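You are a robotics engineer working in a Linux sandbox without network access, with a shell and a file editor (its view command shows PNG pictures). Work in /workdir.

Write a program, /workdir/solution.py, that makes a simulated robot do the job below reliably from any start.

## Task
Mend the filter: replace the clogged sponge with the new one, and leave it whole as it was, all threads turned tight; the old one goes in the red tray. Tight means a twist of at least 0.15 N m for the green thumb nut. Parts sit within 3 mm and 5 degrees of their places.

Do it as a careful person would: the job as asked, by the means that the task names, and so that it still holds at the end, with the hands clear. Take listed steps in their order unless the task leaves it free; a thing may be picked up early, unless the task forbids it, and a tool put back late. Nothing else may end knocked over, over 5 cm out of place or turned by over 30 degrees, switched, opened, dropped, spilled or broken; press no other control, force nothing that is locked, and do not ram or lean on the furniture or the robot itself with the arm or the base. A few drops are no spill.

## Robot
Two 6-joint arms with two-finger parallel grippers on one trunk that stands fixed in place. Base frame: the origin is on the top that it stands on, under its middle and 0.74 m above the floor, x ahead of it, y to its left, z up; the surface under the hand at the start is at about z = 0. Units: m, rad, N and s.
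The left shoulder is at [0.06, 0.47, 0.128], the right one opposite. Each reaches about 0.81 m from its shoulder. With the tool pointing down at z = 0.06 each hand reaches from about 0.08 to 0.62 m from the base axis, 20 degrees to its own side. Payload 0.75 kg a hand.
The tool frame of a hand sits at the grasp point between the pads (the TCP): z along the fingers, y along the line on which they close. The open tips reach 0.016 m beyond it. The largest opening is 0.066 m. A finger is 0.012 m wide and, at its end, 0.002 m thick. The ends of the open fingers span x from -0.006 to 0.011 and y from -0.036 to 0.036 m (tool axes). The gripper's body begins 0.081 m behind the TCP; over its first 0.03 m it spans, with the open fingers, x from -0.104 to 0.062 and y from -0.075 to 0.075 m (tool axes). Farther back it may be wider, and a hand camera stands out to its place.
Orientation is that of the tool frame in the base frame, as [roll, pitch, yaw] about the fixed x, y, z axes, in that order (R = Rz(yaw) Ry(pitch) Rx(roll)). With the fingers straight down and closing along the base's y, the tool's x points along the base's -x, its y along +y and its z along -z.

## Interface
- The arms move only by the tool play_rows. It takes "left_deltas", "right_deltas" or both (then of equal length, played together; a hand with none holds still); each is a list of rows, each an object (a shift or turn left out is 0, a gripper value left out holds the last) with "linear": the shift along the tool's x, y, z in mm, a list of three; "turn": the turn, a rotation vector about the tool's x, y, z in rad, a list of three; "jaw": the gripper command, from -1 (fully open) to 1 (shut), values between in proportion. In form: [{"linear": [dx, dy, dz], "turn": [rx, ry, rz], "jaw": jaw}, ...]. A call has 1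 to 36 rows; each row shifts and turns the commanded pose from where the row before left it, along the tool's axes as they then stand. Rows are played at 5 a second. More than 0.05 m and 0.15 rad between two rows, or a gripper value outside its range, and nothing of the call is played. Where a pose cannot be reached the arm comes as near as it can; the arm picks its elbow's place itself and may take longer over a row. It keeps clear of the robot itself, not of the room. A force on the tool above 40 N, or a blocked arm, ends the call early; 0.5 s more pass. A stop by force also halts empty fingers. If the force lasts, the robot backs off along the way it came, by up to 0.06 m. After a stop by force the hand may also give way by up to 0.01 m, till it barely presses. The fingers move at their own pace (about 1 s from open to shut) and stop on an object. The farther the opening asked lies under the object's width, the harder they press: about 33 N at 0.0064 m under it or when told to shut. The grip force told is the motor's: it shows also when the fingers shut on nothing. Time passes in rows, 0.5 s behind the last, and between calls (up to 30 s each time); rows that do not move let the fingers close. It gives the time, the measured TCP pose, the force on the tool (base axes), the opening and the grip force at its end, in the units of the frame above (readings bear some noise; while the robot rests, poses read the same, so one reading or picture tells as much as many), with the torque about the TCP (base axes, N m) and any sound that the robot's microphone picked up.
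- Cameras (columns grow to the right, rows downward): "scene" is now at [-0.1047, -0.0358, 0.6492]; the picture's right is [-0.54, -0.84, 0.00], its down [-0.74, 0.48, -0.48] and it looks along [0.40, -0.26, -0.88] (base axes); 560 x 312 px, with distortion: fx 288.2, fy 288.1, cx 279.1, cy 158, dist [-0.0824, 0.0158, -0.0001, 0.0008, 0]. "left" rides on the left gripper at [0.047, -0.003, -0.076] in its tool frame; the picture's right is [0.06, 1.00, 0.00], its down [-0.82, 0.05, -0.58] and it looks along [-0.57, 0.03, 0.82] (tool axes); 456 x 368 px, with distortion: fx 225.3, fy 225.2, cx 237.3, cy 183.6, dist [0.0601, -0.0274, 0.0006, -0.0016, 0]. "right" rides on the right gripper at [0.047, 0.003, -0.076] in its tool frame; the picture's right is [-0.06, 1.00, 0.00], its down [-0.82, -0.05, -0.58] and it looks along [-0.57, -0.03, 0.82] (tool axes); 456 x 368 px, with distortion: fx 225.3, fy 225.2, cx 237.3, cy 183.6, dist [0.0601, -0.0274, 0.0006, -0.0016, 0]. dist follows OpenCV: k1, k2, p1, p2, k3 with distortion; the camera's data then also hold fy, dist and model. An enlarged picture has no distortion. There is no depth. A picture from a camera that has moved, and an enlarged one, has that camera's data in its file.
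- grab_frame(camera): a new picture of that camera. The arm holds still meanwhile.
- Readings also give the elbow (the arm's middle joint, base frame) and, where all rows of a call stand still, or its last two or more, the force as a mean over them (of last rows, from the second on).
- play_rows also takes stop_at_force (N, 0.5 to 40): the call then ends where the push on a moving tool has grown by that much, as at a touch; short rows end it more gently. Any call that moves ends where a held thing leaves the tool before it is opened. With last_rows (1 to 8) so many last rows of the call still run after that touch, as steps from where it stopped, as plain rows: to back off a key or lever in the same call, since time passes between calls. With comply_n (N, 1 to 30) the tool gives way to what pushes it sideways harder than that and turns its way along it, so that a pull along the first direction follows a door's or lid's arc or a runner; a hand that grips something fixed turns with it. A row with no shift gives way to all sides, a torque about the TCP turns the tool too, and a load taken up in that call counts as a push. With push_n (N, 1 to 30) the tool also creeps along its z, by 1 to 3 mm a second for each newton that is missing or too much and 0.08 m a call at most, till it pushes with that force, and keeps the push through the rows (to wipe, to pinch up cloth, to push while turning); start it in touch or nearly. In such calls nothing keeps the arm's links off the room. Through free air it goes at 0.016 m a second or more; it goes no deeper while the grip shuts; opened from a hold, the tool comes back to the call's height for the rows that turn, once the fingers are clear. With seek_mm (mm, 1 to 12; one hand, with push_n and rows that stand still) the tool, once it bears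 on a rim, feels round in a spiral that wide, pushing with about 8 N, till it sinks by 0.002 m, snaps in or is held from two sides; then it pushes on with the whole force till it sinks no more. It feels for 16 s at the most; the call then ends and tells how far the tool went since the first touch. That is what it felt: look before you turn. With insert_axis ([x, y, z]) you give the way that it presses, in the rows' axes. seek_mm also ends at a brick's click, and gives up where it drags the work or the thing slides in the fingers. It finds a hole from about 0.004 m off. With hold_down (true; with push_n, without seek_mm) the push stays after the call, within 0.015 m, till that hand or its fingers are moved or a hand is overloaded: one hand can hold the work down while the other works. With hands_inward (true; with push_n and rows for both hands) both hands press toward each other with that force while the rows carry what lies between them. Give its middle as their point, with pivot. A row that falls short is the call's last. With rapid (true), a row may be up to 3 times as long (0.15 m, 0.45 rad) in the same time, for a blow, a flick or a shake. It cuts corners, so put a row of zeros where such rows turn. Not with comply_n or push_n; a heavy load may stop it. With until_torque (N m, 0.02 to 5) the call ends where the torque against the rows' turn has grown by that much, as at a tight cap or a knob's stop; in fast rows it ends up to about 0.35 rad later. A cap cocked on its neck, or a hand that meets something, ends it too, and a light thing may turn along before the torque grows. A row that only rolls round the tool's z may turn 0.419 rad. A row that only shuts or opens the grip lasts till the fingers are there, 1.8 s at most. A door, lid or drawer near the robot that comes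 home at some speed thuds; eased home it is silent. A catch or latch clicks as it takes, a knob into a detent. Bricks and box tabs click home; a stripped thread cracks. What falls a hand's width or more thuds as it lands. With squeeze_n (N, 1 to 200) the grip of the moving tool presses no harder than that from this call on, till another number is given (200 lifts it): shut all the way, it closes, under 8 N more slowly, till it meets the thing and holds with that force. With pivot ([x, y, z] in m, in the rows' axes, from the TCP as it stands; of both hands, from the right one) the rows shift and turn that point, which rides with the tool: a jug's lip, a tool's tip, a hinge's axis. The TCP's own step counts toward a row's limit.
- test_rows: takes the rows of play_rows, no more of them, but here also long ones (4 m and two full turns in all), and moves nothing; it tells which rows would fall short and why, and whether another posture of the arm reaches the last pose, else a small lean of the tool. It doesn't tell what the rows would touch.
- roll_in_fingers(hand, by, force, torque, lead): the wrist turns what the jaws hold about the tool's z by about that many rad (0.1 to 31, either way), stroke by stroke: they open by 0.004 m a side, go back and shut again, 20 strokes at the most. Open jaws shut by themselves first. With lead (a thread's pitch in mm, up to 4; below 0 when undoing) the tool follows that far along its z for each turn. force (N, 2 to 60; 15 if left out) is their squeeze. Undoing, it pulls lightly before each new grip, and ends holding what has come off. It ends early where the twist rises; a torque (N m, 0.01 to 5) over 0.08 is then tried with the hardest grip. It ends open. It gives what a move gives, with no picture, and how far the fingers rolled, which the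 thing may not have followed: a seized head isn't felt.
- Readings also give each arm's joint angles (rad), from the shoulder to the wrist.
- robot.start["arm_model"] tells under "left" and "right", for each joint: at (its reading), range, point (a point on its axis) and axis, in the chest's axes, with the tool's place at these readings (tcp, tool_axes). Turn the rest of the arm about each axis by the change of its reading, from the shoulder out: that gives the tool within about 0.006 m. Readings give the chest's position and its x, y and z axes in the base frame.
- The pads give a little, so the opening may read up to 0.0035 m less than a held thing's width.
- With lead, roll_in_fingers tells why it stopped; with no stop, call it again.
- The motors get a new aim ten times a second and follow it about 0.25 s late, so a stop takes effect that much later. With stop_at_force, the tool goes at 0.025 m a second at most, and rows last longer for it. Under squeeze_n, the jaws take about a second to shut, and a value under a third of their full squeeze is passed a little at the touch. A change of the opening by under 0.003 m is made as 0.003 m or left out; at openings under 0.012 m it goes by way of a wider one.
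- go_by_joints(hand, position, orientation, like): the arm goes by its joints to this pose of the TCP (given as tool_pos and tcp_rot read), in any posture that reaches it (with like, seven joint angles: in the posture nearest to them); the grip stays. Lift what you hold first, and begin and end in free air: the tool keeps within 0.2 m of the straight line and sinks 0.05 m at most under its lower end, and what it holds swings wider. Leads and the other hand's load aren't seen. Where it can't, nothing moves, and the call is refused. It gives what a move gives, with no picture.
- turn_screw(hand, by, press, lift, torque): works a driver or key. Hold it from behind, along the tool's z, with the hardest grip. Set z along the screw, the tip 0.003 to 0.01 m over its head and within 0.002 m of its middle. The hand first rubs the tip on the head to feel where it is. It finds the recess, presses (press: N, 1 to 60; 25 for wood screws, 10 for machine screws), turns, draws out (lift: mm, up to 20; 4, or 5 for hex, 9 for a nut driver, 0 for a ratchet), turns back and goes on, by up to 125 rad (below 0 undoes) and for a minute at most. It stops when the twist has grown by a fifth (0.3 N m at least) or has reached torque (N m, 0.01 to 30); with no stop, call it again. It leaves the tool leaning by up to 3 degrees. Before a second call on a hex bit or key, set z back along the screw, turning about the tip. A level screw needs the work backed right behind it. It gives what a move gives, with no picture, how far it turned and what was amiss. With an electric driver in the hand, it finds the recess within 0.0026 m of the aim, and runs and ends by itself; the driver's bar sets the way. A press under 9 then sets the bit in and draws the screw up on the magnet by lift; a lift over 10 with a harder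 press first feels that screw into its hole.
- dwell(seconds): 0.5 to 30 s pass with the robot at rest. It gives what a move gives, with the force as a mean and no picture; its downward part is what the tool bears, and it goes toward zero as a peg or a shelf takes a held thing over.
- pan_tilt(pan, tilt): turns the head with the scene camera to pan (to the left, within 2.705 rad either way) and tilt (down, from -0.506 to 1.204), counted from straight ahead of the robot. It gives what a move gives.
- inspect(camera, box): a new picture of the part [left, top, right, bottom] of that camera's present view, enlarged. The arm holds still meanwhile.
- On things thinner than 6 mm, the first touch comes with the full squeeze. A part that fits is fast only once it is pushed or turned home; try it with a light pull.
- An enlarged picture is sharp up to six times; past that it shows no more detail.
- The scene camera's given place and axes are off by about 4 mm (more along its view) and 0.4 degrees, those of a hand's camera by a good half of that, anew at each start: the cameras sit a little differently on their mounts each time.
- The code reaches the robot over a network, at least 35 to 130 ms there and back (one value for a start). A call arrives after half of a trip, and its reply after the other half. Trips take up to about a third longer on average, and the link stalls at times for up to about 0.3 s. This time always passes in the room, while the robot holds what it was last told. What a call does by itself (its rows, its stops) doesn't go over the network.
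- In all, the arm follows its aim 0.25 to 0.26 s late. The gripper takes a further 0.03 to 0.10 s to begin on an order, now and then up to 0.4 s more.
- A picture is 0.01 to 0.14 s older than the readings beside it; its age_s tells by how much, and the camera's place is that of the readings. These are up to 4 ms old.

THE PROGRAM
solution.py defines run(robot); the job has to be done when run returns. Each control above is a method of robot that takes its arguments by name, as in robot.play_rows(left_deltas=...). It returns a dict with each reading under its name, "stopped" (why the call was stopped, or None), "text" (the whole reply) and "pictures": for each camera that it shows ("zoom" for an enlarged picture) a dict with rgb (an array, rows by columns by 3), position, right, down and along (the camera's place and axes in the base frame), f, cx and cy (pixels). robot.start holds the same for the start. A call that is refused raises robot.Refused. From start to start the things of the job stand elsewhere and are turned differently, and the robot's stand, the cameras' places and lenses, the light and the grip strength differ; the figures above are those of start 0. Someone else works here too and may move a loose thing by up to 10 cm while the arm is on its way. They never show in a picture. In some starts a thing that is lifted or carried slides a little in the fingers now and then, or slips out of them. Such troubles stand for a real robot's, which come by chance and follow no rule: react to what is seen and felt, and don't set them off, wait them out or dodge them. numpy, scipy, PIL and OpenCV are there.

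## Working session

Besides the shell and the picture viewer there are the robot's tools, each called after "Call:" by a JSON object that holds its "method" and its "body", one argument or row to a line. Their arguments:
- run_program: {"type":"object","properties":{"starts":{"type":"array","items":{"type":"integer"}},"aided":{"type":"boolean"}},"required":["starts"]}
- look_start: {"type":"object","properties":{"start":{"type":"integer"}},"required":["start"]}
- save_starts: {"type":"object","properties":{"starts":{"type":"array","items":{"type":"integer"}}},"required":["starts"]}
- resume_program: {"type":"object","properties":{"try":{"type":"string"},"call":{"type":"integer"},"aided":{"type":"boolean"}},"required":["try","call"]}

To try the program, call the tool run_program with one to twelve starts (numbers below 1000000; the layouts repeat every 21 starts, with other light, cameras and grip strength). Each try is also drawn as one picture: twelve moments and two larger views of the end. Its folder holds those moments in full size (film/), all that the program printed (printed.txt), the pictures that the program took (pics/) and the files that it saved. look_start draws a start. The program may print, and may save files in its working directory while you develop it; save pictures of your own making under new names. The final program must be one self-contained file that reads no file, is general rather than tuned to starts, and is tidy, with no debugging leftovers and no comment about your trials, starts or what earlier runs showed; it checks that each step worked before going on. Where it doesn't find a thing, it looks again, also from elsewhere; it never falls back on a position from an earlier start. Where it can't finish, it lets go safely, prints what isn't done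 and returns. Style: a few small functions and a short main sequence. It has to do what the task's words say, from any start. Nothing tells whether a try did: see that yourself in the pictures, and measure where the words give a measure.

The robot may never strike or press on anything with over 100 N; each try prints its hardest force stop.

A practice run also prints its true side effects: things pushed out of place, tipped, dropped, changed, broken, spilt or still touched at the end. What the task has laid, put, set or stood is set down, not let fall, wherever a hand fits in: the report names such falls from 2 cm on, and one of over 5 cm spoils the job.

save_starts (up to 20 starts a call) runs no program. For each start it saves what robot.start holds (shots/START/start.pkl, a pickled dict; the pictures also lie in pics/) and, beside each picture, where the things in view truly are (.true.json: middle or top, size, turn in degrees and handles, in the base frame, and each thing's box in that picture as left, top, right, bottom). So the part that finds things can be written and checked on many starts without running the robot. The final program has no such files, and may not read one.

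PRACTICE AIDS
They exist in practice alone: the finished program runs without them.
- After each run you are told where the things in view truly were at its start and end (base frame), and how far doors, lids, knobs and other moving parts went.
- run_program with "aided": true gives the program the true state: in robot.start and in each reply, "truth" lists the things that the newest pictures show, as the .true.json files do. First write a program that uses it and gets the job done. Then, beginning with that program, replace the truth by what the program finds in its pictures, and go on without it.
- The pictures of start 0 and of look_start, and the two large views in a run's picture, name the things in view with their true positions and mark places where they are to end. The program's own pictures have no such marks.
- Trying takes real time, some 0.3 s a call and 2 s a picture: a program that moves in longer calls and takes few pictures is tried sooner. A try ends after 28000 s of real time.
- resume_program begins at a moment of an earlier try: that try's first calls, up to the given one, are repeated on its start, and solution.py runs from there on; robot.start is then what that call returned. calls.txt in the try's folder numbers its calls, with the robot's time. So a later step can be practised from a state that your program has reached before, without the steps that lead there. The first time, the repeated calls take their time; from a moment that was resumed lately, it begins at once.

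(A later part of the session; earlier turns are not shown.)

```bash
cd /workdir; cat src/g_skills.py
```

```text
# ---------------------------------------------------------------- taking and putting down

SQUEEZES = {OLD: 3, NUT: 33, PIPE: 33}
SOFT_GRIP = 0.0507  # an opening that holds a sponge and leaves its hole wider than the rod


def holds_for(part, up=UP):
    """The ways to hold a part whose axis points so, the best first. The nut lies on the wrist's axis."""
    return [held(PAD * [part is not NUT, 1, 1], part.pinch, lean, part.shape) for lean in (part.leans if up[2] > 0.5 else (56, 63))]


def above(foot):
    """The place over a foot where a part is clear of the rod and of its neighbours."""
    return np.r_[foot[:2], ROD_TOP + 0.035 if on_rod(foot) else 0.065]


def way_to(bench, arm, part, foot, holds=None, up=UP):
    """The hold and heading with which the arm takes or puts a part there once the other arm has made way, or None."""
    return best_way(arm, holds or holds_for(part, up), [foot, above(foot)], bench.furniture(part, on_rod(foot)), up=up)


def grips(arm, part):
    return abs(arm.opening - part.width) < (0.024 if part in SPONGES else 0.006)


def cradle(arm):
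    """Close on a sponge so that its hole stays open, giving it time to spring back."""
    width = SOFT_GRIP
    for _ in range(5):
        arm.open(width, squeeze_n=200)
        arm.read(arm.robot.dwell(seconds=2.5))
        if abs(arm.opening - SOFT_GRIP) < 0.85 * MM:
            return
        width += np.clip(0.5 * (SOFT_GRIP - arm.opening), -MM, MM)
        arm.open()
    raise Trouble("the fingers get no light hold on the sponge")


def pinch(arm, part, firmly=False):
    if part is NEW:
        return cradle(arm)
    arm.grip(33 if firmly else SQUEEZES.get(part, 25))
    if not grips(arm, part):
        raise Trouble(f"the fingers did not close on the {part.name}")


def check_load(arm, view):
    if not (grips(arm, arm.part) and see_load(arm, view)):
        raise Trouble(f"the {arm.part.name} is not seen in the fingers")


def reach_for(bench, arm, part):
    """Bring the open fingers round the part, looking twice on the way. Gives the hold that they will have on it."""
    body = bench.body(part)
    foot, up = body.foot, body.axis
    way = best_way(arm, holds_for(part, up), [foot, above(foot)], bench.obstacles(arm, part, on_rod(foot)), up=up)
    hold, heading = needed(way, f"the way to the {part.name} is barred")
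    bench.go(arm, *pose_for(hold, above(foot), heading, up))
    seen = see_part(bench, arm, part)
    clear = seen.skin()[:, 2].max() - seen.at(part.pinch)[2] + 0.018
    arm.move(*pose_for(hold, seen.foot + clear * UP, heading, seen.axis))
    seen = see_part(bench, arm, part)
    arm.settle(*pose_for(hold, seen.foot, heading, seen.axis), within=1.2 * MM)
    return hold


def lift(bench, arm, part, hold):
    """Raise the pinched part clear, and see that it came along."""
    foot = bench.body(part).foot
    (bench.stacked if part in bench.stacked else bench.loose).pop(part)
    arm.part, arm.load = part, Body(part.shape, hold.foot, hold.axis)
    if part in SPONGES:
        arm.load.squash = np.diag([1, min(1, (arm.opening + 2 * MM) / part.width), 1])
    arm.move(arm.pos + (above(foot)[2] - arm.carried().foot[2]) * UP, step=0.007)
    check_load(arm, arm.look(arm.carried(), margin=0.02))


def take(bench, part, arms):
    """Take a part with the first of these arms that reaches it."""
    foot, up = bench.body(part).foot, bench.body(part).axis
    arm = needed(next((arm for arm in arms if way_to(bench, arm, part, foot, up=up)), None), f"no hand reaches the {part.name}")
    helper = next(other for other in bench.arms if other is not arm)
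    if part is PIPE and on_rod(foot):
        take_pipe(bench, arm, helper)
        return arm
    bench.rest(helper)
    if part is NUT and on_rod(foot):
        unscrew(bench, arm)
    hold = reach_for(bench, arm, part)
    pinch(arm, part)
    if part is NUT and on_rod(foot):
        ease_off(bench, arm)
    lift(bench, arm, part, hold)
    return arm


def lower(arm, foot, heading, up=UP):
    """Lower the load until it rests on this foot."""
    pos, axes = pose_for(arm.load, foot, heading, up)
    arm.move(pos + 0.007 * up, axes, step=0.005, free=False, stop_at_force=16)
    arm.move(pos - 0.002 * up, axes, step=0.003, free=False)


def let_go(arm, width=WIDEST):
    if arm.bearing > 12:
        arm.bear(6)
    arm.open(width)
    arm.part = arm.load = None


def withdraw(bench, arm):
    """Draw the hand clear, opening it first unless it carries something."""
    if not (arm.load and grips(arm, arm.part)):
        let_go(arm)
    if arm.axes[2, 2] > -0.5:
        return arm.move(arm.pos - 0.07 * arm.axes[:, 2])
    at_filter = bench.place is not None and np.linalg.norm((arm.pos - bench.place)[:2]) < 0.05
    top = bench.filter().skin()[:, 2].max() if at_filter else 0.05
    lowest = min(z - radius for *_, z, radius in arm.balls(arm.q, arm.load))
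    if lowest < top + 0.015:
        arm.move(arm.pos + (top + 0.02 - lowest) * UP)


def set_down(bench, arm, foot, heading):
    """Stand the load on the table or in the tray."""
    part = arm.part
    bench.go(arm, *pose_for(arm.load, above(foot), heading))
    see_load(arm, arm.look(arm.carried()))
    arm.move(*pose_for(arm.load, foot + 0.025 * UP, heading))
    lower(arm, foot, heading)
    let_go(arm)
    bench.loose[part] = Body(part.shape, foot)
    arm.move(arm.pos + 0.06 * UP)
    see_part(bench, arm, part)


def slip_on(bench, arm, foot, heading):
    """Thread the load onto the rod and make it fast."""
    part = arm.part
    bench.go(arm, *pose_for(arm.load, above(foot), heading))
    for gap in (0.018, 0.004):
        view = arm.look(bench.filter(), arm.carried())
        check_load(arm, view)
        stand = see_filter(bench, view)
        arm.settle(*pose_for(arm.load, stand.at(ROD_TOP + gap), heading, stand.axis), within=0.7 * MM)
    height = {NEW: NEW.seat - 0.009, NUT: THREAD_TOP, PIPE: ROD_TOP - 4 * MM}.get(part, part.seat)
    lower(arm, stand.at(height), heading, stand.axis)
    if part is PIPE:
        push_home(arm)
    let_go(arm, NUT_CLEAR if part is NUT else WIDEST)
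    bench.stacked[part] = THREAD_TOP if part is NUT else part.seat
    if part is NUT:
        screw_down(bench, arm)
    arm.move(arm.pos + (part.height - part.pinch + 0.02) * UP)
    see_seat(bench, arm, part)
    if bench.stacked[part] > part.seat + 3 * MM:
        raise Trouble(f"the {part.name} does not sit all the way down")
    bench.stacked[part] = part.seat
    withdraw(bench, arm)


# ---------------------------------------------------------------- the pipe and the nut

NUT_LEVEL, NUT_CLEAR = 0.163, 0.048  # the tool's height and the fingers' opening between strokes
SWING = 2.7  # how far the wrist rolls either way
TIGHT = 0.3  # N m as read, the wrist's friction included


def steady(bench, arm):
    """Grip the filter from the side."""
    holds = [held(PAD, WHITE.seat + WHITE.height / 2, lean) for lean in (75, 85, 65)]
    hold, heading = needed(best_way(arm, holds, [bench.place], bench.furniture(bare_rod=True), back=0.07), "no hand can hold the filter down")
    pos, axes = pose_for(hold, bench.place, heading)
    bench.go(arm, pos - 0.07 * axes[:, 2], axes)
    for back in (0.04, 0):
        stand = see_filter(bench, arm.look(bench.filter()))
        pos, axes = pose_for(hold, stand.foot, heading, stand.axis)
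        arm.settle(pos - back * axes[:, 2], axes, within=1.2 * MM)
    pinch(arm, WHITE, firmly=True)


def pull_off(arm, helper):
    """Pull the pipe up while the helper bears down a little harder."""
    start, line, helper_line = arm.pos[2] - helper.pos[2], (arm.pos, arm.axes), (helper.pos, helper.axes)
    for _ in range(25):
        if helper.bearing < 4 - arm.bearing:
            helper.bear(min(26, 7 - arm.bearing), helper_line)
        arm.pull(5, line)
        helper.read(arm.reply)
        if arm.pos[2] - helper.pos[2] > start + 0.014:
            return
        if arm.bearing < -35:
            break
    arm.bear(0)
    raise Trouble("the outlet pipe does not come off")


def push_home(arm):
    """Push the pipe down harder and harder until it snaps on."""
    arm.snapped, line = False, (arm.pos, arm.axes)
    for force in (10, 16, 22, 27, 31, 34):
        if not arm.snapped:
            arm.bear(force, line)


def take_pipe(bench, arm, helper):
    bench.rest(arm)
    steady(bench, helper)
    hold = reach_for(bench, arm, PIPE)
    pinch(arm, PIPE)
    pull_off(arm, helper)
    lift(bench, arm, PIPE, hold)
    withdraw(bench, helper)
    bench.rest(helper)


def centre(bench, arm, roll):
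    """Roll the open hand to this angle and set it round the nut, on the rod's axis as seen from two sides."""
    if angle(arm.axes[:, 2], -UP) > 3:
        arm.move(np.r_[arm.pos[:2] + arm.axes[:2, 2] * PAD[2], NUT_LEVEL + 0.005], swing(arm.axes[:, 2], -UP) @ arm.axes)
    stands = []
    for side in (roll - np.pi * np.sign(roll), roll):
        arm.roll(side - arm.q[5])
        stands.append(see_seat(bench, arm, NUT))
    place, axis = np.mean([(stand.at(NUT_LEVEL), stand.axis) for stand in stands], 0)
    arm.settle(place, swing(arm.axes[:, 2], -unit(axis)) @ arm.axes, within=0.8 * MM)


def seize(bench, arm, roll, force):
    """Pinch the nut with the wrist at this angle, and bear down so that the filter does not turn along."""
    centre(bench, arm, roll)
    pinch(arm, NUT)
    arm.bear(force)


def release(arm):
    arm.bear(0)
    arm.open(NUT_CLEAR)


def near_seat(bench, within):
    return bench.stacked[NUT] < NUT.seat + within


def unscrew(bench, arm):
    """Break the nut free slowly, then run it to the top of its thread and a little more."""
    reach_for(bench, arm, NUT)
    arm.open(NUT_CLEAR)
    force, strokes_left = 16, 3
    for _ in range(20):
        stuck = near_seat(bench, 1.2 * MM)
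        seize(bench, arm, SWING, force if stuck else 6)
        if not stuck or arm.roll(-0.7, pace=0.06):
            arm.roll(-SWING - arm.q[5], pace=0.2 if stuck else 0.41)
        release(arm)
        force = min(30, force + 4)
        strokes_left -= bench.stacked[NUT] > THREAD_TOP - 3 * MM
        if not strokes_left:
            arm.open()
            return withdraw(bench, arm)
    raise Trouble("the thumb nut does not come undone")


def ease_off(bench, arm):
    """Raise the nut a little and see that the filter stays on the table."""
    start, rest = arm.pos, Body(bench.shape([part for part in bench.stacked if part is not NUT]), bench.place)
    arm.move(start + 0.012 * UP, step=0.004)
    nut = Body(NUT.shape, rest.at(THREAD_TOP + 0.012))
    seen = fit(arm.look(rest), rest.moved(0.005 * UP), bench.screens() + [nut], reach=0.008, lean=1)
    if seen.score < SEEN or seen.foot[2] > 0.006:
        arm.move(start, step=0.004)
        raise Trouble("the thumb nut is still on its thread")


def tighten(arm, force):
    """Turn the pinched nut on in small steps until it resists. Tells whether it did."""
    arm.bear(force)
    twists = [0, 0]
    for _ in range(25):
        arm.roll(0.015)
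        twists.append(arm.twist)
        if np.median(twists[-3:]) > TIGHT:
            arm.roll(-0.02)
            return True
    return False


def screw_down(bench, arm):
    """Run the nut down its thread, slowly near its seat, and turn it tight."""
    force = 18
    for _ in range(18):
        seize(bench, arm, -SWING, 10)
        low = near_seat(bench, 2.5 * MM)
        met = not arm.roll(2 * SWING - 0.4, pace=0.1 if low else 0.41, until_torque=0.1) and low
        tight = met and grips(arm, NUT) and tighten(arm, force)
        release(arm)
        if tight:
            return arm.open()
        force = min(30, force + 5 * met)
    raise Trouble("the thumb nut does not get tight")
```

```bash
cd /workdir; cat dev/hook.py; cat dev/sub.py; cat dev/tr.sh; cat dev/push.sh; cat dev/sum.py; ls runs | tail -30
```

```text
# ======== dev hook
import re, pickle, time, traceback, io
np.set_printoptions(precision=1, suppress=True, linewidth=200)
LOG=[]; G=globals(); CUR={'n':0,'depth':0,'truth':None,'clock':0,'t0':time.time()}
TR=open('trace.txt','w')
def say(*a): print(f"{CUR['n']:4d}"+' '*CUR['depth'],*a,file=TR,flush=True)
class Pk(pickle.Pickler):
    def persistent_id(s,o):
        if isinstance(o,type) and G.get(o.__name__) is o: return o.__name__
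        if isinstance(o,Part): return next(k for k in ('OLD','NEW','WHITE','CARBON','COVER','NUT','PIPE') if G[k] is o)
        if o is NUT.shape: return 'NUTSHAPE'
        if isinstance(o,Timed): return 'ROBOT'
NUTSHAPE=NUT.shape; Arm.snapped=False; Body.lobes=None
class Unpk(pickle.Unpickler):
    def persistent_load(s,k): return G[k]
def dump(o,path):
    with open(path,'wb') as f: Pk(f).dump(o)
STD = ('clock','left_','right_','chest','head pan','right joints','left joints','stops so far','hardest press')
class Timed:
    def __init__(s,r): s.r=r; s.start=r.start; s.Refused=r.Refused; s.f=open('times.txt','w')
    def __getattr__(s,name):
        def call(**k):
            t=time.time(); CUR['n']+=1; r=getattr(s.r,name)(**k); c=r.get('clock',CUR['clock'])
            s.f.write(f"{CUR['n']} {name} real {time.time()-t:.1f} sim {c-CUR['clock']:.1f} at {c}\n"); s.f.flush(); CUR['clock']=c
            if r.get('truth'): CUR['truth']=r['truth']
            if name=='play_rows':
                x=[l[:150] for l in r['text'].split('\n') if not l.startswith(STD)]
                h='left_' if 'left_deltas' in k else 'right_'
                if x: say('>>',np.array(r[h+'tool_pos'])*1000,r[h+'ft_force'],r[h+'gripper_width'],r[h+'grip_force'],len(k[h+'deltas']),[re.sub(r'; the commanded.*| \(\w+ hand\)|stopped in ','',y) for y in x])
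            return r
        return call
_vi=View.__init__
def _vi2(s,*a,**k): _vi(s,*a,**k); s.call=CUR['n']
View.__init__=_vi2
_fit=fit
def fit(view, guess, screens=(), **kw):
    b=_fit(view,guess,screens,**kw); who=traceback.extract_stack()[-2].name
    LOG.append(dict(tag=f'{who} {b.score:.2f}',view={k:v for k,v in view.__dict__.items() if k not in ('rgb','blurs')},guess=guess.moved(np.zeros(3)),body=b,screens=list(screens),kw=kw))
    say(f'fit#{len(LOG)-1} {who} {b.score:.2f} moved {(b.middle()-guess.middle())*1000} lean {np.degrees(b.axis[:2])} foot {b.foot*1000}')
    return b
def short(x):
    if isinstance(x,Part): return x.name
    if isinstance(x,Arm): return x.side
    if isinstance(x,np.ndarray) and x.shape==(3,): return str(x*1000)
    if isinstance(x,(float,int,str)): return f'{x:.3g}' if isinstance(x,float) else str(x)
    return getattr(x,'__name__','')
def truth_line(*names):
    if CUR['truth']: say('TRUTH',' '.join(f"{t['name'].split()[-2][:3]}{t['name'].split()[-1][:3]}{[round(c*1000) for c in t['centre']]}y{t['yaw']:.0f}t{t['tilt']}" for t in CUR['truth'] if 'centre' in t and any(n in t['name'] for n in names))); CUR['truth']=None
KEY={'thumb nut':'nut','outlet pipe':'pipe','cover':'cover','orange basket':'orange','white basket':'white','new sponge':'new','clogged sponge':'clogged'}
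def wrap(name,after=None,owner=None):
    f=getattr(owner,name) if owner else G[name]
    def g(*a,**k):
        if after is None: say(name,*filter(None,map(short,a)),f"t={CUR['clock']:.0f}/{time.time()-CUR['t0']:.0f}")
        CUR['depth']+=1
        try: r=f(*a,**k)
        except Trouble as e:
            if not hasattr(e,'told'): e.told=1; say('!!TROUBLE',name,e)
            raise
        finally: CUR['depth']-=1
        if after: after(r,*a)
        return r
    setattr(owner,name,g) if owner else G.__setitem__(name,g)
for n in 'look_round survey take steady pull_off unscrew ease_off lift set_down slip_on screw_down regroup find_part in_tray leave'.split(): wrap(n)
st=lambda a:f'pos {a.pos*1000} F {np.array(a.reply[a.side+"_ft_force"])} tz {a.twist}'
wrap('pinch',lambda r,a,p:say('pinch',a.opening,a.squeeze,st(a)))
wrap('lower',lambda r,a,foot,*x:say('lowered',(a.carried().foot-foot)*1000,st(a)))
wrap('see_load',lambda r,a,v:(say('load',a.load.foot*1000,np.degrees(a.load.axis[:2]),a.opening,a.squeeze),truth_line(KEY[a.part.name],'stand')))
wrap('see_seat',lambda r,b,a,p:(say(f'seat {b.stacked[p]*1000:.1f}'),truth_line(KEY[p.name],'stand')))
wrap('see_part',lambda r,b,a,p:truth_line(KEY[p.name],'stand'))
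wrap('settle',lambda r,a,pos,*x:say('settled',(a.pos-pos)*1000),Arm)
wrap('bear',lambda r,a,f,*x:say('bear',f,st(a)),Arm)
wrap('roll',lambda r,a,by,*x:(abs(by)<.3 or a.opening<.04) and say(f'roll {by:.3f} {r} q {a.q[5]:.3f}',st(a)),Arm)
wrap('learn',lambda r,a,s:say('learnt',a.anchor*1000,np.degrees(a.offsets)),Arm)
wrap('pull',lambda r,a,d,l:CUR.get('verbose') and say('pull',a.side,round(d,1),st(a)),Arm)
_persist=persist
def persist(bench,part,goal):
    k=STEPS.index((part,goal)); whole,bench.head.whole=bench.head.whole,None; dump((k,bench),f"state{CUR['n']}.pkl"); bench.head.whole=whole
    say('==== STEP',k,part.name,goal.__name__); CUR['verbose']=part is PIPE; dump(LOG,'log.pkl'); _persist(bench,part,goal)
RESUME=None; STOP=None
_run=run
def run(robot):
    robot=G['ROBOT']=Timed(robot)
    try:
        if RESUME is None and STOP is None: return _run(robot)
        if RESUME:
            k,bench=Unpk(open(RESUME,'rb')).load(); CUR['n']=int(RESUME.split('state')[-1][:-4])
        else: k,bench=0,Bench(robot); look_round(bench)
        for step in STEPS[k:STOP]: persist(bench,*step)
        if STOP is None: leave(bench)
    finally:
        say('END',f"t={CUR['clock']:.0f}/{time.time()-CUR['t0']:.0f}"); dump(LOG,'log.pkl')
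def sub(p,old,new,n=1):
    p='/workdir/'+p; s=open(p).read(); assert s.count(old)==n,(p,old,s.count(old)); open(p,'w').write(s.replace(old,new))
def cut(p,start,end,new):
    p='/workdir/'+p; s=open(p).read(); assert s.count(start)==1,(p,start,s.count(start)); i=s.index(start); j=s.index(end,i+1) if end else len(s); open(p,'w').write(s[:i]+new+s[j:])
#!/bin/bash
# tr.sh [run glob] : condensed trace of the last run
cd /workdir; d=$(ls -d runs/${1:-*} | tail -1); echo $d; cat $d/printed.txt | tail -8 | cut -c1-300
grep -vE "${2:-fit#[0-9]+ (see_filter|height_on_rod) 0\.[6-9]|settled}" $d/trace.txt | sed -E 's/ +/ /g; s/\[ /[/g; s/; the commanded pose is now the measured one//' | cut -c1-150
sed -n '/STEP 11/,$p' $1/trace.txt | grep -E "lowered|pull|snap|pinch" | sed -E 's/ +/ /g; s/\[ /[/g' | sed -E 's/.*snap.*/SNAP/; s/.*(lowered|pull|pinch).*pos \[([^]]*)\] F \[([^]]*)\].*/\1 \2 \3/' | awk '/SNAP/{printf "SNAP ";next} /lowered|pinch/{x=$2;y=$3;z=$4;printf "\n%s %.1f: ",$1,z} {printf "(%.1f %.1f %.1f|%.0f %.0f) ",$2-x,$3-y,$4-z,$6,$7}'; echo
# sum.py RUN : one short report for each start of a run
import sys,glob,re
for d in sorted(glob.glob(f'/workdir/runs/{sys.argv[1]}_start*'),key=lambda p:int(p.split('start')[-1])):
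    T=open(d+'/trace.txt').read(); L=T.split('\n'); n=int(d.split('start')[-1])
    tw=[float(x) for x in re.findall(r'roll 0\.015 .* tz (\S+)',T)]
    heard=[(int(l.split()[0]),l.split('heard: ')[1][:14].strip("']")) for l in L if 'heard' in l]
    low=sorted((float(m[2]),m[1],m[0]) for m in re.findall(r'fit#(\d+) (see_filter|height_on_rod|see_part) (\S+)',T))[:2]
    print(n,f'(L{n%21})',L[-2].split(None,1)[1],'tw',len(tw),tw[-3:],heard,low)
    step=''
    for l in L:
        if 'STEP' in l: step=l.split('STEP')[1]
        if 'TROUBLE' in l: print('    ',step,'|',re.sub(' +',' ',l)[:130])
026_start9
027_start1
027_start14
027_start3
027_start7
027_start9
028_start9
029_start9
030_start1
030_start14
030_start7
030_start9
031_start1
031_start14
031_start2
031_start4
031_start5
031_start6
031_start8
031_start9
032_start2
033_start2
034_start12
034_start13
034_start15
034_start16
034_start17
034_start18
034_start19
034_start4
```

```bash
cd /workdir; cat src/b_vision.py src/c_scene.py
```

```text
# ---------------------------------------------------------------- seeing

class View:
    """A picture with its camera, whose given place is corrected by a rotation and a shift."""

    def __init__(self, picture, rotation=np.eye(3), shift=0.0):
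        self.rgb = picture["rgb"].astype(np.float32)
        self.size = np.array(self.rgb.shape[1::-1])
        self.eye = rotation @ picture["position"] + shift
        self.axes = np.array([picture["right"], picture["down"], picture["along"]]) @ rotation.T
        self.f = picture["f"]
        self.lens = np.array([[self.f, 0, picture["cx"]], [0, picture.get("fy", self.f), picture["cy"]], [0, 0, 1]])
        self.dist = np.array(picture.get("dist", np.zeros(5)), float)
        self.blurs = {}

    def blurred(self, width):
        width = round(width, 1)
        if width not in self.blurs:
            self.blurs[width] = cv2.GaussianBlur(self.rgb, (0, 0), width)
        return self.blurs[width]

    def project(self, points):
        local = (np.atleast_2d(points) - self.eye) @ self.axes.T
        x, y = (local[:, :2] / np.maximum(local[:, 2:], MM)).T
        k1, k2, p1, p2, k3 = self.dist
        r2 = np.minimum(x * x + y * y, 2.5)
        gain = 1 + k1 * r2 + k2 * r2 ** 2 + k3 * r2 ** 3
        bent = [x * gain + 2 * p1 * x * y + p2 * (r2 + 2 * x * x), y * gain + p1 * (r2 + 2 * y * y) + 2 * p2 * x * y]
        return np.column_stack(bent + [np.ones(len(x))]) @ self.lens[:2].T

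    def rays(self, pixels):
        flat = cv2.undistortPoints(np.array(pixels, float).reshape(-1, 1, 2), self.lens, self.dist)[:, 0]
        return unit(np.column_stack([flat, np.ones(len(flat))]) @ self.axes)

    def on_level(self, pixels, height):
        rays = self.rays(pixels)
        return self.eye + rays * (height - self.eye[2]) / np.minimum(rays[:, 2:], -0.01)

    def across(self, points, tangents):
        """Pixels of points on an edge, and the edge's normals in the picture."""
        pixels = self.project(points)
        along = unit(self.project(points + 1e-4 * tangents) - pixels)
        return pixels, along[:, ::-1] * [1, -1]

    def shows(self, points):
        pixels = self.project(points)
        ahead = (points - self.eye) @ self.axes[2] > 0.01
        return ahead & (pixels > 3).all(1) & (pixels < self.size - 4).all(1)


class Body:
    """A round thing: its drums, the middle of its bottom, its axis, how a grip has squashed it, and the phase of its lobes if it has any."""

    def __init__(self, shape, foot, axis=UP, squash=np.eye(3), lobes=None):
        self.shape, self.foot, self.axis = shape, np.array(foot, float), np.array(axis, float)
        self.squash, self.lobes, self.score = squash, lobes, 0.0

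    def at(self, height):
        return self.foot + height * self.axis

    def middle(self):
        return self.at(np.mean([(low + high) / 2 for _, low, high, _ in self.shape]))

    def lies(self):
        return self.axis[2] < 0.5

    def frame(self):
        return self.squash @ swing(UP, self.axis)

    def moved(self, shift, rotation=np.eye(3), about=None):
        about = self.middle() if about is None else about
        foot = about + shift + rotation @ (self.foot - about)
        return Body(self.shape, foot, rotation @ self.axis, rotation @ self.squash @ rotation.T, self.lobes)

    def skin(self, margin=0.0):
        """Points all over the body's flanks."""
        rings = np.array([(radius + margin, z) for radius, low, high, _ in self.shape
                          for z in np.linspace(high + margin, low - margin, int(1.9 + (high - low) * 60))])
        a = np.linspace(0, 2 * np.pi, 16, endpoint=False)
        points = np.stack(np.broadcast_arrays(rings[:, :1] * np.cos(a), rings[:, :1] * np.sin(a), rings[:, 1:]), -1)
        return points.reshape(-1, 3) @ self.frame().T + self.foot

    def hit(self, eye, rays):
        """Distance to the body along each ray, and the tint met there."""
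        inward = np.linalg.inv(self.frame())
        start, rays = inward @ (eye - self.foot), rays @ inward.T
        nearest, tints = np.full(len(rays), np.inf), np.zeros((len(rays), 3))
        a, b = (rays[:, :2] ** 2).sum(1) + 1e-12, rays[:, :2] @ start[:2]
        for radius, low, high, colour in self.shape:
            square = b * b - a * (start[:2] @ start[:2] - radius ** 2)
            root = np.sqrt(np.maximum(square, 0))
            caps = np.array([low - start[2], high - start[2]])[:, None] / (rays[:, 2] + 1e-12)
            enter, leave = np.maximum((-b - root) / a, caps.min(0)), np.minimum((-b + root) / a, caps.max(0))
            met = (square > 0) & (enter <= leave) & (enter > 0) & (enter < nearest)
            nearest[met], tints[met] = enter[met], colour
        return nearest, tints

    def hides(self, eye, points):
        return self.hit(eye, unit(points - eye))[0] < np.linalg.norm(points - eye, axis=1)

    def rim(self, a):
        """Points at these angles on a rim of radius 1, and the tangents there."""
        around, along = np.column_stack([np.cos(a), np.sin(a), 0 * a]), np.column_stack([-np.sin(a), np.cos(a), 0 * a])
        wave = 0j if self.lobes is None else 0.06 * np.exp(1j * (8 * a[:, None] - self.lobes))
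        return around * (1 + wave.real), along - 8 * wave.imag * around

    def outline(self, view):
        """Points on the rims and flanks that the body does not hide itself, their normals and colour steps."""
        frame = self.frame()
        eye = np.linalg.solve(frame, view.eye - self.foot)
        points, tangents = [], []
        for radius, low, high, _ in self.shape:
            around, along = self.rim(np.linspace(0, 2 * np.pi, int(16 + radius * 2000), endpoint=False))
            for z in [low, high] if high - low > MM else [high]:
                points.append(radius * around + z * UP)
                tangents.append(along)
            z = np.arange(low + MM, high - 0.9 * MM, 2 * MM)
            spread = np.arccos(min(1, radius / (np.hypot(*eye[:2]) + 1e-9)))
            for flank in self.rim(np.arctan2(eye[1], eye[0]) + np.array([-spread, spread]))[0]:
                points.append(radius * flank + z[:, None] * UP)
                tangents.append(np.tile(UP, (len(z), 1)))
        points = np.vstack(points) @ frame.T + self.foot
        pixels, normals = view.across(points, np.vstack(tangents) @ frame.T)
        distance = np.linalg.norm(points - view.eye, axis=1)
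        aside = normals * (0.7 * MM * view.f / distance)[:, None]
        (far_a, tint_a), (far_b, tint_b) = [self.hit(view.eye, view.rays(pixels + k * aside)) for k in (1, -1)]
        seen = np.maximum(far_a, far_b) > distance - 3 * MM
        return points[seen], normals[seen], unit(tint_a - tint_b)[seen]


class Fingers:
    """The two fingers of a hand, to calibrate its camera and to know what they hide."""
    EDGES = [((-1.6, 0, 14), (-11.8, 0, -45), 30), ((5, 0, 15.7), (0, 0, 15.7), 12), ((10.5, 41.8, -25), (7.2, 10.4, 12), 25)]

    def __init__(self, foot, axes, opening):
        self.foot, self.axes, self.opening, self.axis, self.shape = foot, axes, opening, axes[:, 2], None

    def middle(self):
        return self.foot

    def moved(self, shift, rotation=np.eye(3)):
        return Fingers(self.foot + shift, rotation @ self.axes, self.opening)

    def hides(self, eye, points):
        line = eye + (points - eye)[:, None] * np.linspace(0.02, 0.99, 90)[:, None]
        x, y, z = np.moveaxis((line - self.foot) @ self.axes, -1, 0)
        back, out = 0.017 - z, np.abs(y) - self.opening / 2
        return ((back > 0) & (out > -MM) & (out < 0.009 + 0.85 * back) & (np.abs(x - 0.002) < 0.005 + 0.17 * back)).any(1)

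    def outline(self, view):
        points = np.vstack([np.linspace(a, b, n) for a, b, n in self.EDGES]) * MM + [0, self.opening / 2, 0]
        tangents = np.vstack([np.tile(np.subtract(b, a), (n, 1)) for a, b, n in self.EDGES])
        points = np.vstack([points, points * [1, -1, 1]]) @ self.axes.T + self.foot
        tangents = unit(np.vstack([tangents, tangents * [-1, 1, -1]])) @ self.axes.T
        return points, view.across(points, tangents)[1], np.tile(DARK, (len(points), 1))


def visible_outline(view, body, screens):
    points, normals, steps = body.outline(view)
    seen = view.shows(points)
    for screen in screens:
        seen &= ~screen.hides(view.eye, points)
    return points[seen], normals[seen], steps[seen]


def pick(image, pixels):
    pixels = pixels.astype(np.float32)
    return cv2.remap(image, pixels[..., 0], pixels[..., 1], cv2.INTER_LINEAR, borderMode=cv2.BORDER_REPLICATE)


def edge_match(one_side, other_side, steps):
    """From 0 to 1, how much the colours across an edge differ in the expected way."""
    change = np.log((one_side + 12) / (other_side + 12))
    expected = np.maximum((change * steps[:, None]).sum(-1), 0)
    size = np.where(steps.any(1)[:, None], expected, 0.6 * np.linalg.norm(change, axis=-1))
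    return size / (size + 0.15)


def pixels_per_mm(view, body):
    return view.f * MM / max(0.03, (body.middle() - view.eye) @ view.axes[2])


def agreement(view, body, screens, shifts, blur=0.7):
    """For each small shift of the body, how well its outline then meets the picture's edges."""
    points, normals, steps = [x[::2] for x in visible_outline(view, body, screens)]
    if len(points) < 8:
        return np.zeros(len(shifts))
    scale, pixels = pixels_per_mm(view, body), view.project(points)
    image = view.blurred(max(0.6, blur * scale))
    slopes = np.stack([view.project(points + MM * way) - pixels for way in np.eye(3)], 1) / MM
    pixels, aside = pixels[:, None] + shifts @ slopes, normals[:, None] * max(1.2, 1.7 * blur * scale)
    return edge_match(pick(image, pixels + aside), pick(image, pixels - aside), steps).mean(0)


def best_of(view, bodies, screens, blur):
    return max(bodies, key=lambda body: agreement(view, body, screens, np.zeros((1, 3)), blur)[0])


def square(reach, step):
    side = np.arange(-reach, reach + 1e-6, step)
    return np.stack(np.meshgrid(side, side), -1).reshape(-1, 2)


def sweep(view, body, screens, reach, height):
    """The body at the place within reach where its outline meets the picture's edges best."""
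    sight = unit(body.middle() - view.eye)
    across = square(reach, max(MM, reach / 20)) @ swing(UP, sight)[:, :2].T
    shifts = np.vstack([across + depth * sight for depth in np.linspace(-1, 1, 5) * reach])
    unlikely = (shifts ** 2 / np.array([reach, reach, max(height, reach / 3)]) ** 2).sum(1)
    return body.moved(shifts[np.argmax(agreement(view, body, screens, shifts) * (1 - 0.1 * unlikely) - 1e-6 * unlikely)])


def nearest_edges(view, pixels, normals, steps, window, scale):
    """Offset in mm to the best edge along each normal, and how good that edge is."""
    image = view.blurred(max(0.6, 0.15 * window * scale))
    offsets = np.linspace(-1, 1, 31) * max(2, window * scale)
    line = pixels[:, None] + offsets[:, None] * normals[:, None]
    aside = normals[:, None] * max(0.7, 0.25 * window * scale)
    a, b = pick(image, line + aside), pick(image, line - aside)
    contrast = np.linalg.norm(a - b, axis=-1)
    before, here, after = contrast[:, :-2], contrast[:, 1:-1], contrast[:, 2:]
    worth = (edge_match(a, b, steps) * (1 - 0.4 * (offsets / offsets[-1]) ** 2))[:, 1:-1] * (here >= before) * (here > after)
    peaks = offsets[1:-1] + (offsets[1] - offsets[0]) * 0.5 * (before - after) / np.minimum(before - 2 * here + after, -1e-6)
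    best = np.arange(len(pixels)), worth.argmax(1)
    return np.clip(peaks[best], offsets[0], offsets[-1]) / scale, worth[best]


def fit(view, guess, screens=(), reach=0.008, height=None, lean=3.0):
    """The body moved onto the picture's edges; its score is the share of its outline that was found.

    The guess may be off by `reach`, in height by `height` and in lean by `lean` degrees.
    """
    height = height or reach
    body = sweep(view, guess, screens, reach, height)
    prior = np.diag(1 / np.r_[reach, reach, height, np.radians([lean, lean])] ** 2)
    for window in (3, 2.5, 2, 1.5, 1.2, 1, 1):
        if guess.shape is NUT.shape and 2 <= window < 3:
            body = best_of(view, [Body(body.shape, body.foot, body.axis, lobes=phase) for phase in np.arange(20) * np.pi / 10], screens, 0.4)
        points, normals, steps = visible_outline(view, body, screens)
        if len(points) < 15:
            body.score = 0.0
            return body
        scale, pixels, sides = pixels_per_mm(view, body), view.project(points), swing(UP, body.axis)[:, :2]
        offsets, worth = nearest_edges(view, pixels, normals, steps, window, scale)
        motions = list(np.eye(3)) + [np.cross(side, points - body.middle()) for side in sides.T]
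        slopes = np.column_stack([((view.project(points + 1e-5 * m) - pixels) * normals).sum(1) for m in motions]) / (1e-5 * scale)
        back = np.r_[guess.middle() - body.middle(), np.cross(body.axis, guess.axis) @ sides]
        change = np.zeros(5)
        for _ in range(5):
            weights = 4 * worth / (1 + ((offsets - slopes @ change) / (0.25 * window)) ** 2)
            change = np.linalg.solve(slopes.T @ (slopes * weights[:, None]) + prior, slopes.T @ (weights * offsets) + prior @ back)
        body = body.moved(change[:3], turn(sides @ change[3:]))
    body.score = np.mean((np.abs(offsets - slopes @ change) < max(0.5, 0.7 / scale)) & (worth > 0.2))
    return body


def best_fit(view, guesses, screens, **options):
    """The best of the fits from several guesses; a very good one ends the search."""
    fits = []
    for guess in guesses:
        fits.append(fit(view, guess, screens, **options))
        if fits[-1].score > 0.65:
            break
    return max(fits, key=lambda body: body.score)


def untinted(shape):
    """The shape for a background of unknown colour."""
    return [(radius, low, high, PALE) for radius, low, high, _ in shape]


def tilted(body, degrees):
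    """The body as it is, then tilted to all sides."""
    return [body.moved(0, turn([*np.radians(tilt), 0])) for tilt in sorted(square(degrees, degrees), key=np.linalg.norm)]


def toppled(body):
    """The standing body laid on its side where it stands, in all directions."""
    drop = (body.shape[0][0] - body.middle()[2]) * UP
    return [body.moved(drop, turn([0, 0, heading]) @ turn([0, np.pi / 2, 0])) for heading in np.radians(np.arange(0, 360, 20))]


def frame_around(view, points):
    """The box of the picture that holds the points."""
    pixels = view.project(points)
    low = np.clip(pixels.min(0), 0, view.size - 50)
    return [*low.tolist(), *np.clip(pixels.max(0), low + 50, view.size).tolist()]


# ---------------------------------------------------------------- the table from above

CELL = 0.0025
TABLE = np.stack(np.meshgrid(np.arange(-0.1, 0.6, CELL), np.arange(-0.7, 0.7, CELL), indexing="ij"), -1)
TRAY_SIZE, TRAY_FLOOR = np.array([0.12, 0.15]), 0.004


def plan(view, height=0.0):
    """The picture laid onto the table's cells, as log colours relative to the table's own; zero where it shows none."""
    points = np.dstack([TABLE, np.full(TABLE.shape[:2], height)]).reshape(-1, 3)
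    colours = np.log(pick(view.blurred(0.7), view.project(points).reshape(TABLE.shape)) + 12)
    shown = view.shows(points).reshape(TABLE.shape[:2])
    middle = shown & (np.linalg.norm(TABLE - [0.22, 0], axis=2) < 0.28)
    return (colours - np.median(colours[middle], 0)) * shown[..., None]


def bare_cells(view):
    """Which cells the picture shows as plain table."""
    colours = plan(view)
    relief = np.linalg.norm(colours - cv2.blur(colours, (7, 7)), axis=2)
    return (colours.any(2) & (np.linalg.norm(colours, axis=2) < 0.6) & (cv2.blur(relief, (7, 7)) < 0.07)).astype(np.uint8)


def red_cells(view):
    redness, yellowness = np.moveaxis(-np.diff(plan(view, 0.022)), -1, 0)
    return cv2.morphologyEx(((redness > 0.6) & (yellowness < 0.55 * redness)).astype(np.uint8), cv2.MORPH_OPEN, np.ones((3, 3)))


def bare_spots(view):
    """Places where the picture shows nothing but table all around."""
    wide = cv2.distanceTransform(np.pad(bare_cells(view), 1), cv2.DIST_L2, 5)[1:-1, 1:-1] * CELL > 0.04
    spots = TABLE[::6, ::6][wide[::6, ::6]]
    return np.column_stack([spots, np.zeros(len(spots))])


def balls(points, radius=0.0):
    return np.column_stack([points, np.full(len(points), radius)])


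def frame_of_balls(middle, yaw, xs, ys, z, radius):
    """Balls along the sides of a level rectangle that is turned about the upright."""
    corners = np.array([(xs[0], ys[0], z), (xs[0], ys[1], z), (xs[1], ys[1], z), (xs[1], ys[0], z)])
    sides = [np.linspace(a, b, int(np.linalg.norm(a - b) / 0.025) + 1, endpoint=False) for a, b in zip(corners, np.roll(corners, 1, 0))]
    return balls(np.vstack(sides) @ turn([0, 0, yaw]).T + np.r_[middle[:2], 0], radius)


def find_leaflet(view):
    """Balls that cover the standing leaflet, found by its long bright lower edge with print behind it; None if not seen."""
    light, best = plan(view).mean(2), (0.03, None, None)
    for yaw in range(-60, 61, 2):
        warp = cv2.getRotationMatrix2D((light.shape[1] / 2, light.shape[0] / 2), yaw, 1) + [[0, 0, 50], [0, 0, 200]]
        image = cv2.warpAffine(light, warp, (light.shape[1] + 100, light.shape[0] + 400))
        edge = cv2.blur(np.clip((np.roll(image, -2, 0) - np.roll(image, 2, 0)) / 0.06, -1, 1), (168, 1))
        inked = cv2.blur((np.abs(image - cv2.blur(image, (15, 15))) > 0.12).astype(np.float32), (152, 30))
        score = edge * np.clip(np.roll(inked, -22, 0) - np.roll(inked, 17, 0), 0, 1)
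        row, column = np.unravel_index(score.argmax(), score.shape)
        if score.max() > best[0]:
            best = score.max(), TABLE[0, 0] + CELL * (cv2.invertAffineTransform(warp) @ [column, row, 1])[::-1], -np.radians(yaw)
    if best[1] is None:
        return None
    return np.vstack([frame_of_balls(*best[1:], (0.35 * z + 0.008, 0.19 - 0.25 * z), (-0.215, 0.215), z, 0.015) for z in np.arange(0.01, 0.27, 0.028)])


def find_tray(view):
    """The middle and yaw of the red tray, or None if it is not seen whole."""
    outlines = cv2.findContours(red_cells(view), cv2.RETR_EXTERNAL, cv2.CHAIN_APPROX_NONE)[0]
    pieces = [outline for outline in outlines if cv2.contourArea(outline) * CELL ** 2 > 0.001]
    if not pieces:
        return None
    corners = TABLE[0, 0] + CELL * cv2.boxPoints(cv2.minAreaRect(np.vstack(pieces)))[:, ::-1]
    short, long = sorted(np.diff(corners[:3], axis=0), key=np.linalg.norm)
    if np.abs(np.linalg.norm([short, long], axis=1) - TRAY_SIZE).max() > 0.02:
        return None
    return np.r_[corners.mean(0), TRAY_FLOOR], np.arctan2(short[1], short[0])


def covered_cells(view, taken, height):
    """Which cells the taken balls cover in the picture when it is laid on at this height."""
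    cells = np.zeros(TABLE.shape[:2], np.uint8)
    for *point, radius in taken[taken[:, 2] < view.eye[2] - 0.1]:
        scale = (view.eye[2] - height) / (view.eye[2] - point[2])
        shadow = (view.eye + scale * (point - view.eye))[:2] - TABLE[0, 0]
        cv2.circle(cells, np.round(shadow[::-1] / CELL).astype(int).tolist(), int((radius * scale + 0.014) / CELL), 1, -1)
    return cells


def likely_places(view, body, taken):
    """The body at the places where it matches the picture, is no known thing and has table round it; the best first."""
    free = 1.0 - covered_cells(view, taken, min(body.middle()[2], 0.02))
    around = np.abs(np.linalg.norm(square(36, 1), axis=1).reshape(73, 73) - (body.shape[0][0] + 0.026) / CELL) < 3
    bare, either = [cv2.filter2D(cells, -1, around / around.sum()) for cells in (free * (bare_cells(view) | red_cells(view)), free)]
    odds = cv2.blur(free, (20, 20)) * bare / (either + 0.1)
    steps, found = square(16, 1).astype(int)[::2], []
    for cell in itertools.product(*[range(16, size - 16, 31) for size in odds.shape]):
        tried, shifts = body.moved(np.r_[TABLE[cell] - body.middle()[:2], 0]), np.pad(steps * CELL, ((0, 0), (0, 1)))
        if view.shows(tried.middle()[None])[0]:
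            scores = agreement(view, tried, [], shifts, blur=1.5) * odds[tuple((cell + steps).T)]
            found.append(tried.moved(shifts[scores.argmax()]))
            found[-1].score = scores.max()
    found.sort(key=lambda place: -place.score)
    return [place for k, place in enumerate(found) if all(np.linalg.norm(place.foot - better.foot) > 0.02 for better in found[:k])]
```

```bash
cd /workdir; for s in 19 15 4 12; do echo == $s; dev/push.sh runs/034_start$s; done; sed -n '/STEP 11/,$p' runs/034_start19/trace.txt | sed -E 's/ +/ /g; s/\[ /[/g' | cut -c1-170
```

```text
== 19
== 15
== 4
== 12
 601 ==== STEP 11 outlet pipe rod
 601 take outlet pipe t=929/1292
 603 fit#262 best_fit 0.87 moved [-0. -0.3 0.5] lean [-0. -0.1] foot [20.7 -132.7 0.5]
 603 TRUTH filsta[132, -89, 86]y-91t0 outpip[19, -135, 25]y-54t0
 605 fit#263 best_fit 0.88 moved [-0.1 0.3 0.3] lean [-0.1 -0.1] foot [20.7 -132.4 0.3]
 605 TRUTH filsta[132, -89, 86]y-91t0 outpip[19, -135, 25]y-54t0
 607 settled [0.2 -0.3 0.4]
 608 pinch 0.0166 32.7 pos [21. -132.8 35.1] F [-0.7 -0.6 0.6] tz 0.04
 608 lift right outlet pipe t=940/1300
 610 fit#264 best_fit 0.89 moved [-0.2 -0.1 -0.5] lean [0.1 -0. ] foot [20.2 -133.4 62.8]
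 610 load [8.8 0.1 33.6] [-14.6 0. ] 0.0166 33.1
 610 TRUTH filsta[132, -89, 86]y-91t0 outpip[19, -135, 87]y-54t0
 610 slip_on right [133.9 -85.8 161. ] 1.4 t=943/1304
 612 fit#265 best_fit 0.86 moved [0.3 0.1 0.1] lean [-0. 0.4] foot [134.8 -85.2 205.7]
 612 load [8.6 -0.2 33.6] [-14.6 0.1] 0.0166 33.0
 612 TRUTH filsta[132, -89, 86]y-91t0 outpip[133, -87, 230]y-65t1
 612 fit#266 see_filter 0.67 moved [-0.1 -1.5 -0.2] lean [0.1 0.1] foot [133.6 -87.4 -0.2]
 612 fit#267 see_filter 0.63 moved [-0.3 0.6 0.1] lean [0.2 -0. ] foot [133.2 -86.6 -0.1]
 614 settled [-0. -0.6 0. ]
 615 fit#268 best_fit 0.84 moved [-0.2 0.2 -0.2] lean [0.2 0.1] foot [133.5 -87.1 189.8]
 615 load [8.6 -0. 33.7] [-14.7 0.1] 0.0166 32.6
 615 TRUTH filsta[132, -89, 86]y-91t0 outpip[132, -89, 214]y-65t0
 615 fit#269 see_filter 0.73 moved [0.4 -0.5 -0.2] lean [0.1 0.1] foot [133.6 -87.3 -0.2]
 615 fit#270 see_filter 0.61 moved [-0.2 1.1 -0.4] lean [0.1 -0.2] foot [133.6 -85.6 -0.7]
 618 settled [-0.1 -0.4 0.3]
 620 lowered [0.5 0. -1.5] pos [134.4 -86.9 200.6] F [-0.4 1.1 2.3] tz 0.01
 621 pull right -7.7 pos [133.9 -87.4 196.6] F [0.2 7. 14.7] tz 0.01
 622 pull right 4.7 pos [134.2 -86.7 196.5] F [0.2 2.7 12.7] tz -0.05
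 623 pull right 2.7 pos [134.2 -86.5 196.6] F [-1.9 0.8 8.8] tz -0.01
 623 bear 10 pos [134.2 -86.5 196.6] F [-1.9 0.8 8.8] tz -0.01
 624 pull right -7.2 pos [134.2 -87. 196.4] F [0.1 4.8 12.3] tz -0.02
 625 pull right -3.7 pos [134.3 -87.6 196.4] F [0. 4.6 14.8] tz 0.0
 625 bear 16 pos [134.3 -87.6 196.4] F [0. 4.6 14.8] tz 0.0
 626 pull right -7.2 pos [133.7 -88.5 196. ] F [0.6 8. 18.4] tz 0.0
 627 pull right -3.6 pos [133.4 -89.6 194.7] F [0. 8.4 27.3] tz 0.02
 628 pull right 5.3 pos [133.5 -89.5 194.6] F [-0.9 -0.2 21.9] tz -0.01
 628 bear 22 pos [133.5 -89.5 194.6] F [-0.9 -0.2 21.9] tz -0.01
 629 pull right -5.1 pos [133.6 -89.3 194.3] F [-0.1 -0.6 26.7] tz -0.04
 629 bear 27 pos [133.6 -89.3 194.3] F [-0.1 -0.6 26.7] tz -0.04
 630 pull right -4.3 pos [133.6 -89.2 194.2] F [-2.5 0.9 32.9] tz -0.03
 630 bear 31 pos [133.6 -89.2 194.2] F [-2.5 0.9 32.9] tz -0.03
 630 bear 34 pos [133.6 -89.2 194.2] F [-2.5 0.9 32.9] tz -0.03
 631 pull right 12.0 pos [133.7 -89. 194.4] F [-3.2 -6.1 18.7] tz -0.04
 632 pull right 12.0 pos [135. -85.1 195.6] F [-1.5 -6.2 8. ] tz -0.03
 632 bear 6 pos [135. -85.1 195.6] F [-1.5 -6.2 8. ] tz -0.03
 635 fit#271 see_filter 0.76 moved [-0.6 -0.9 0.6] lean [-0. 0.6] foot [133.2 -88.1 0.6]
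 635 fit#272 see_filter 0.85 moved [-0.3 0.6 0.4] lean [0.2 0.1] foot [132.5 -86.3 1. ]
 635 fit#273 height_on_rod 0.93 moved [-0. -0.2 1.8] lean [0.1 -0.2] foot [133. -86.3 162.3]
 635 seat 161.2
 635 TRUTH filsta[132, -89, 86]y-92t0 outpip[132, -89, 187]y-80t0
 637 leave t=971/1351
 641 END t=980/1356bash: dev/push.sh: Permission denied
bash: dev/push.sh: Permission denied
bash: dev/push.sh: Permission denied
bash: dev/push.sh: Permission denied
```

```bash
cd /workdir; chmod +x dev/*.sh; for s in 034_start19 034_start15 034_start4 034_start12 034_start13 034_start16 034_start17 034_start18 031_start5; do echo == $s; dev/push.sh runs/$s;  sed -n '/STEP 11/,$p' runs/$s/trace.txt | grep TRUTH | tail -1; done
```

```text
== 034_start19

pinch 35.1: (0.0 0.0 0.0|-1 1) 
lowered 200.6: (0.0 0.0 0.0|1 2) (-0.5 -0.5 -4.0|7 15) (-0.2 0.2 -4.1|3 13) (-0.2 0.4 -4.0|1 9) (-0.2 -0.1 -4.2|5 12) (-0.1 -0.7 -4.2|5 15) (-0.7 -1.6 -4.6|8 18) (-1.0 -2.7 -5.9|8 27) (-0.9 -2.6 -6.0|-0 22) (-0.8 -2.4 -6.3|-1 27) (-0.8 -2.3 -6.4|1 33) (-0.7 -2.1 -6.2|-6 19) (0.6 1.8 -5.0|-6 8) 
 635  TRUTH filsta[132, -89, 86]y-92t0 outpip[132, -89, 187]y-80t0
== 034_start15

pinch 35.7: (0.0 0.0 0.0|-1 1) 
lowered 200.6: (0.0 0.0 0.0|-5 2) (-0.5 1.8 -3.1|-8 6) (-0.5 2.0 -3.2|-5 8) (-0.8 3.4 -4.9|-8 16) (-0.7 3.6 -5.0|-8 23) (-0.8 3.5 -5.2|-5 30) (-0.8 3.6 -5.4|-2 30) (-0.9 3.6 -5.9|-2 29) (-1.1 4.1 -9.2|-1 30) (-119.4 -103.8 -200.6|0 0) 
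lowered 30.9: (0.0 0.0 0.0|-1 12) (0.3 -0.5 0.1|3 1) (0.3 -1.0 0.0|2 7) 
pinch 35.2: (0.0 0.0 0.0|-4 1) 
lowered 202.3: (0.0 0.0 0.0|-2 4) (-0.4 0.9 -5.1|-4 6) (0.3 0.1 -5.7|-8 13) (0.4 -0.2 -5.9|-6 14) (0.4 -0.3 -5.9|-2 9) (0.3 -0.1 -6.0|-9 16) (0.2 0.4 -6.0|-12 20) SNAP (-0.4 1.7 -6.2|-11 28) (-0.4 1.8 -6.2|-5 15) (-0.7 1.6 -6.2|-1 5) 
 686  TRUTH filsta[117, 102, 86]y-100t0 outpip[117, 102, 186]y-103t0
== 034_start4

pinch 36.4: (0.0 0.0 0.0|-1 0) 
lowered 202.5: (0.0 0.0 0.0|2 3) (-0.3 -1.1 -4.4|5 9) (-0.1 -0.6 -4.7|12 20) (0.1 -0.3 -4.7|8 17) (-0.1 -0.6 -4.8|11 22) SNAP (-0.1 -1.0 -6.0|13 27) (-0.3 -1.0 -5.9|2 9) (-0.2 -0.9 -6.0|2 7) 
 629  TRUTH filsta[133, -57, 86]y-3t0 outpip[133, -57, 186]y13t0
== 034_start12

pinch 35.6: (0.0 0.0 0.0|-1 -1) 
lowered 200.8: (0.0 0.0 0.0|1 4) (-0.1 -1.3 -4.0|2 6) (0.0 -1.0 -4.3|5 12) (0.0 -1.1 -4.5|6 16) SNAP (0.2 -1.2 -5.3|10 26) (0.5 -0.3 -5.7|6 21) (0.5 0.0 -5.8|-2 7) 
 617  TRUTH filsta[74, -166, 86]y-27t0 outpip[74, -166, 186]y25t0
== 034_start13

pinch 34.6: (0.0 0.0 0.0|2 1) 
lowered 198.4: (0.0 0.0 0.0|0 4) (0.1 0.1 -1.9|3 12) (-0.1 0.0 -2.0|4 16) SNAP (-0.6 -0.4 -2.6|10 20) (-0.5 -0.4 -2.6|3 7) 
 644  TRUTH filsta[184, -70, 86]y-138t0 outpip[184, -70, 186]y-133t0
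== 034_start16

pinch 36.0: (0.0 0.0 0.0|1 1) 
lowered 200.5: (0.0 0.0 0.0|1 3) (0.1 -0.8 -2.5|5 11) (-0.2 -0.8 -2.8|6 12) (-0.6 -1.8 -3.9|7 18) SNAP (-0.8 -2.1 -4.5|10 25) (-0.5 -2.1 -4.6|9 19) (-0.7 -1.9 -4.6|6 22) (-0.1 -0.7 -4.2|-4 12) (0.0 -0.3 -4.1|-4 -0) (-0.5 -0.7 -4.6|2 9) (-0.6 -0.9 -4.5|-1 3) (-0.3 -1.3 -4.5|0 4) 
 658  TRUTH filsta[130, -189, 86]y-152t0 outpip[130, -189, 186]y147t0
== 034_start17

pinch 35.4: (0.0 0.0 0.0|-1 0) 
lowered 198.4: (0.0 0.0 0.0|2 4) (0.1 0.0 -2.3|1 12) (-0.1 -0.1 -2.5|5 17) SNAP (-0.7 -0.5 -3.6|12 24) (-0.4 -0.3 -3.7|3 14) (0.1 0.3 -3.3|-0 5) 
 619  TRUTH filsta[217, -96, 86]y-168t0 outpip[217, -96, 186]y-128t0
== 034_start18

pinch 35.3: (0.0 0.0 0.0|-1 0) 
lowered 202.6: (0.0 0.0 0.0|2 3) (-0.8 -1.4 -5.2|4 7) (0.1 -0.5 -5.7|8 14) (0.4 -0.1 -5.8|3 10) (0.1 -0.7 -5.7|9 15) SNAP (-0.1 -1.2 -6.8|10 21) (-0.2 -1.2 -6.7|5 9) (-0.4 -1.1 -6.7|3 4) 
 716  TRUTH filsta[178, -177, 86]y-104t0 outpip[178, -177, 186]y-75t0
== 031_start5

pinch 36.0: (0.0 0.0 0.0|-1 -1) 
lowered 203.8: (0.0 0.0 0.0|3 6) (-0.2 -1.4 -4.6|1 2) (-0.4 -1.5 -6.4|4 12) (-0.1 -0.8 -7.1|10 18) (0.3 -1.1 -7.7|10 19) SNAP (0.1 -2.0 -10.1|14 27) (0.0 -2.0 -10.4|7 21) (-0.1 -1.8 -10.3|-4 3) (-0.1 -1.5 -10.3|-0 11) (-0.1 -1.1 -10.1|-2 3) (-0.2 -1.0 -10.0|-3 1) (-0.2 -1.6 -10.3|2 8) 
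pinch 100.4: (0.0 0.0 0.0|-4 0) 
pinch 193.8: (0.0 0.0 0.0|3 -0) (-130.5 22.1 -193.8|0 0) (8.2 3.9 -105.3|-12 7) (0.2 1.2 -0.1|5 -8) (2.8 4.1 4.5|3 -1) (2.8 4.3 7.2|1 -5) 
lowered 197.9: (0.0 0.0 0.0|2 3) (0.3 -0.2 -3.2|8 14) (0.3 -0.2 -3.1|1 8) (0.3 -0.3 -3.3|10 20) (0.3 -0.4 -3.2|6 14) (0.3 -0.5 -3.3|12 23) (0.1 -0.8 -3.5|6 20) SNAP (-0.2 -2.0 -4.3|9 27) (-0.3 -2.0 -4.4|3 16) (-0.3 -1.8 -4.4|-6 2) (-0.3 -1.5 -4.5|0 7) 
 664  TRUTH filsta[133, -15, 86]y-80t0 outpip[133, -15, 186]y12t0
```

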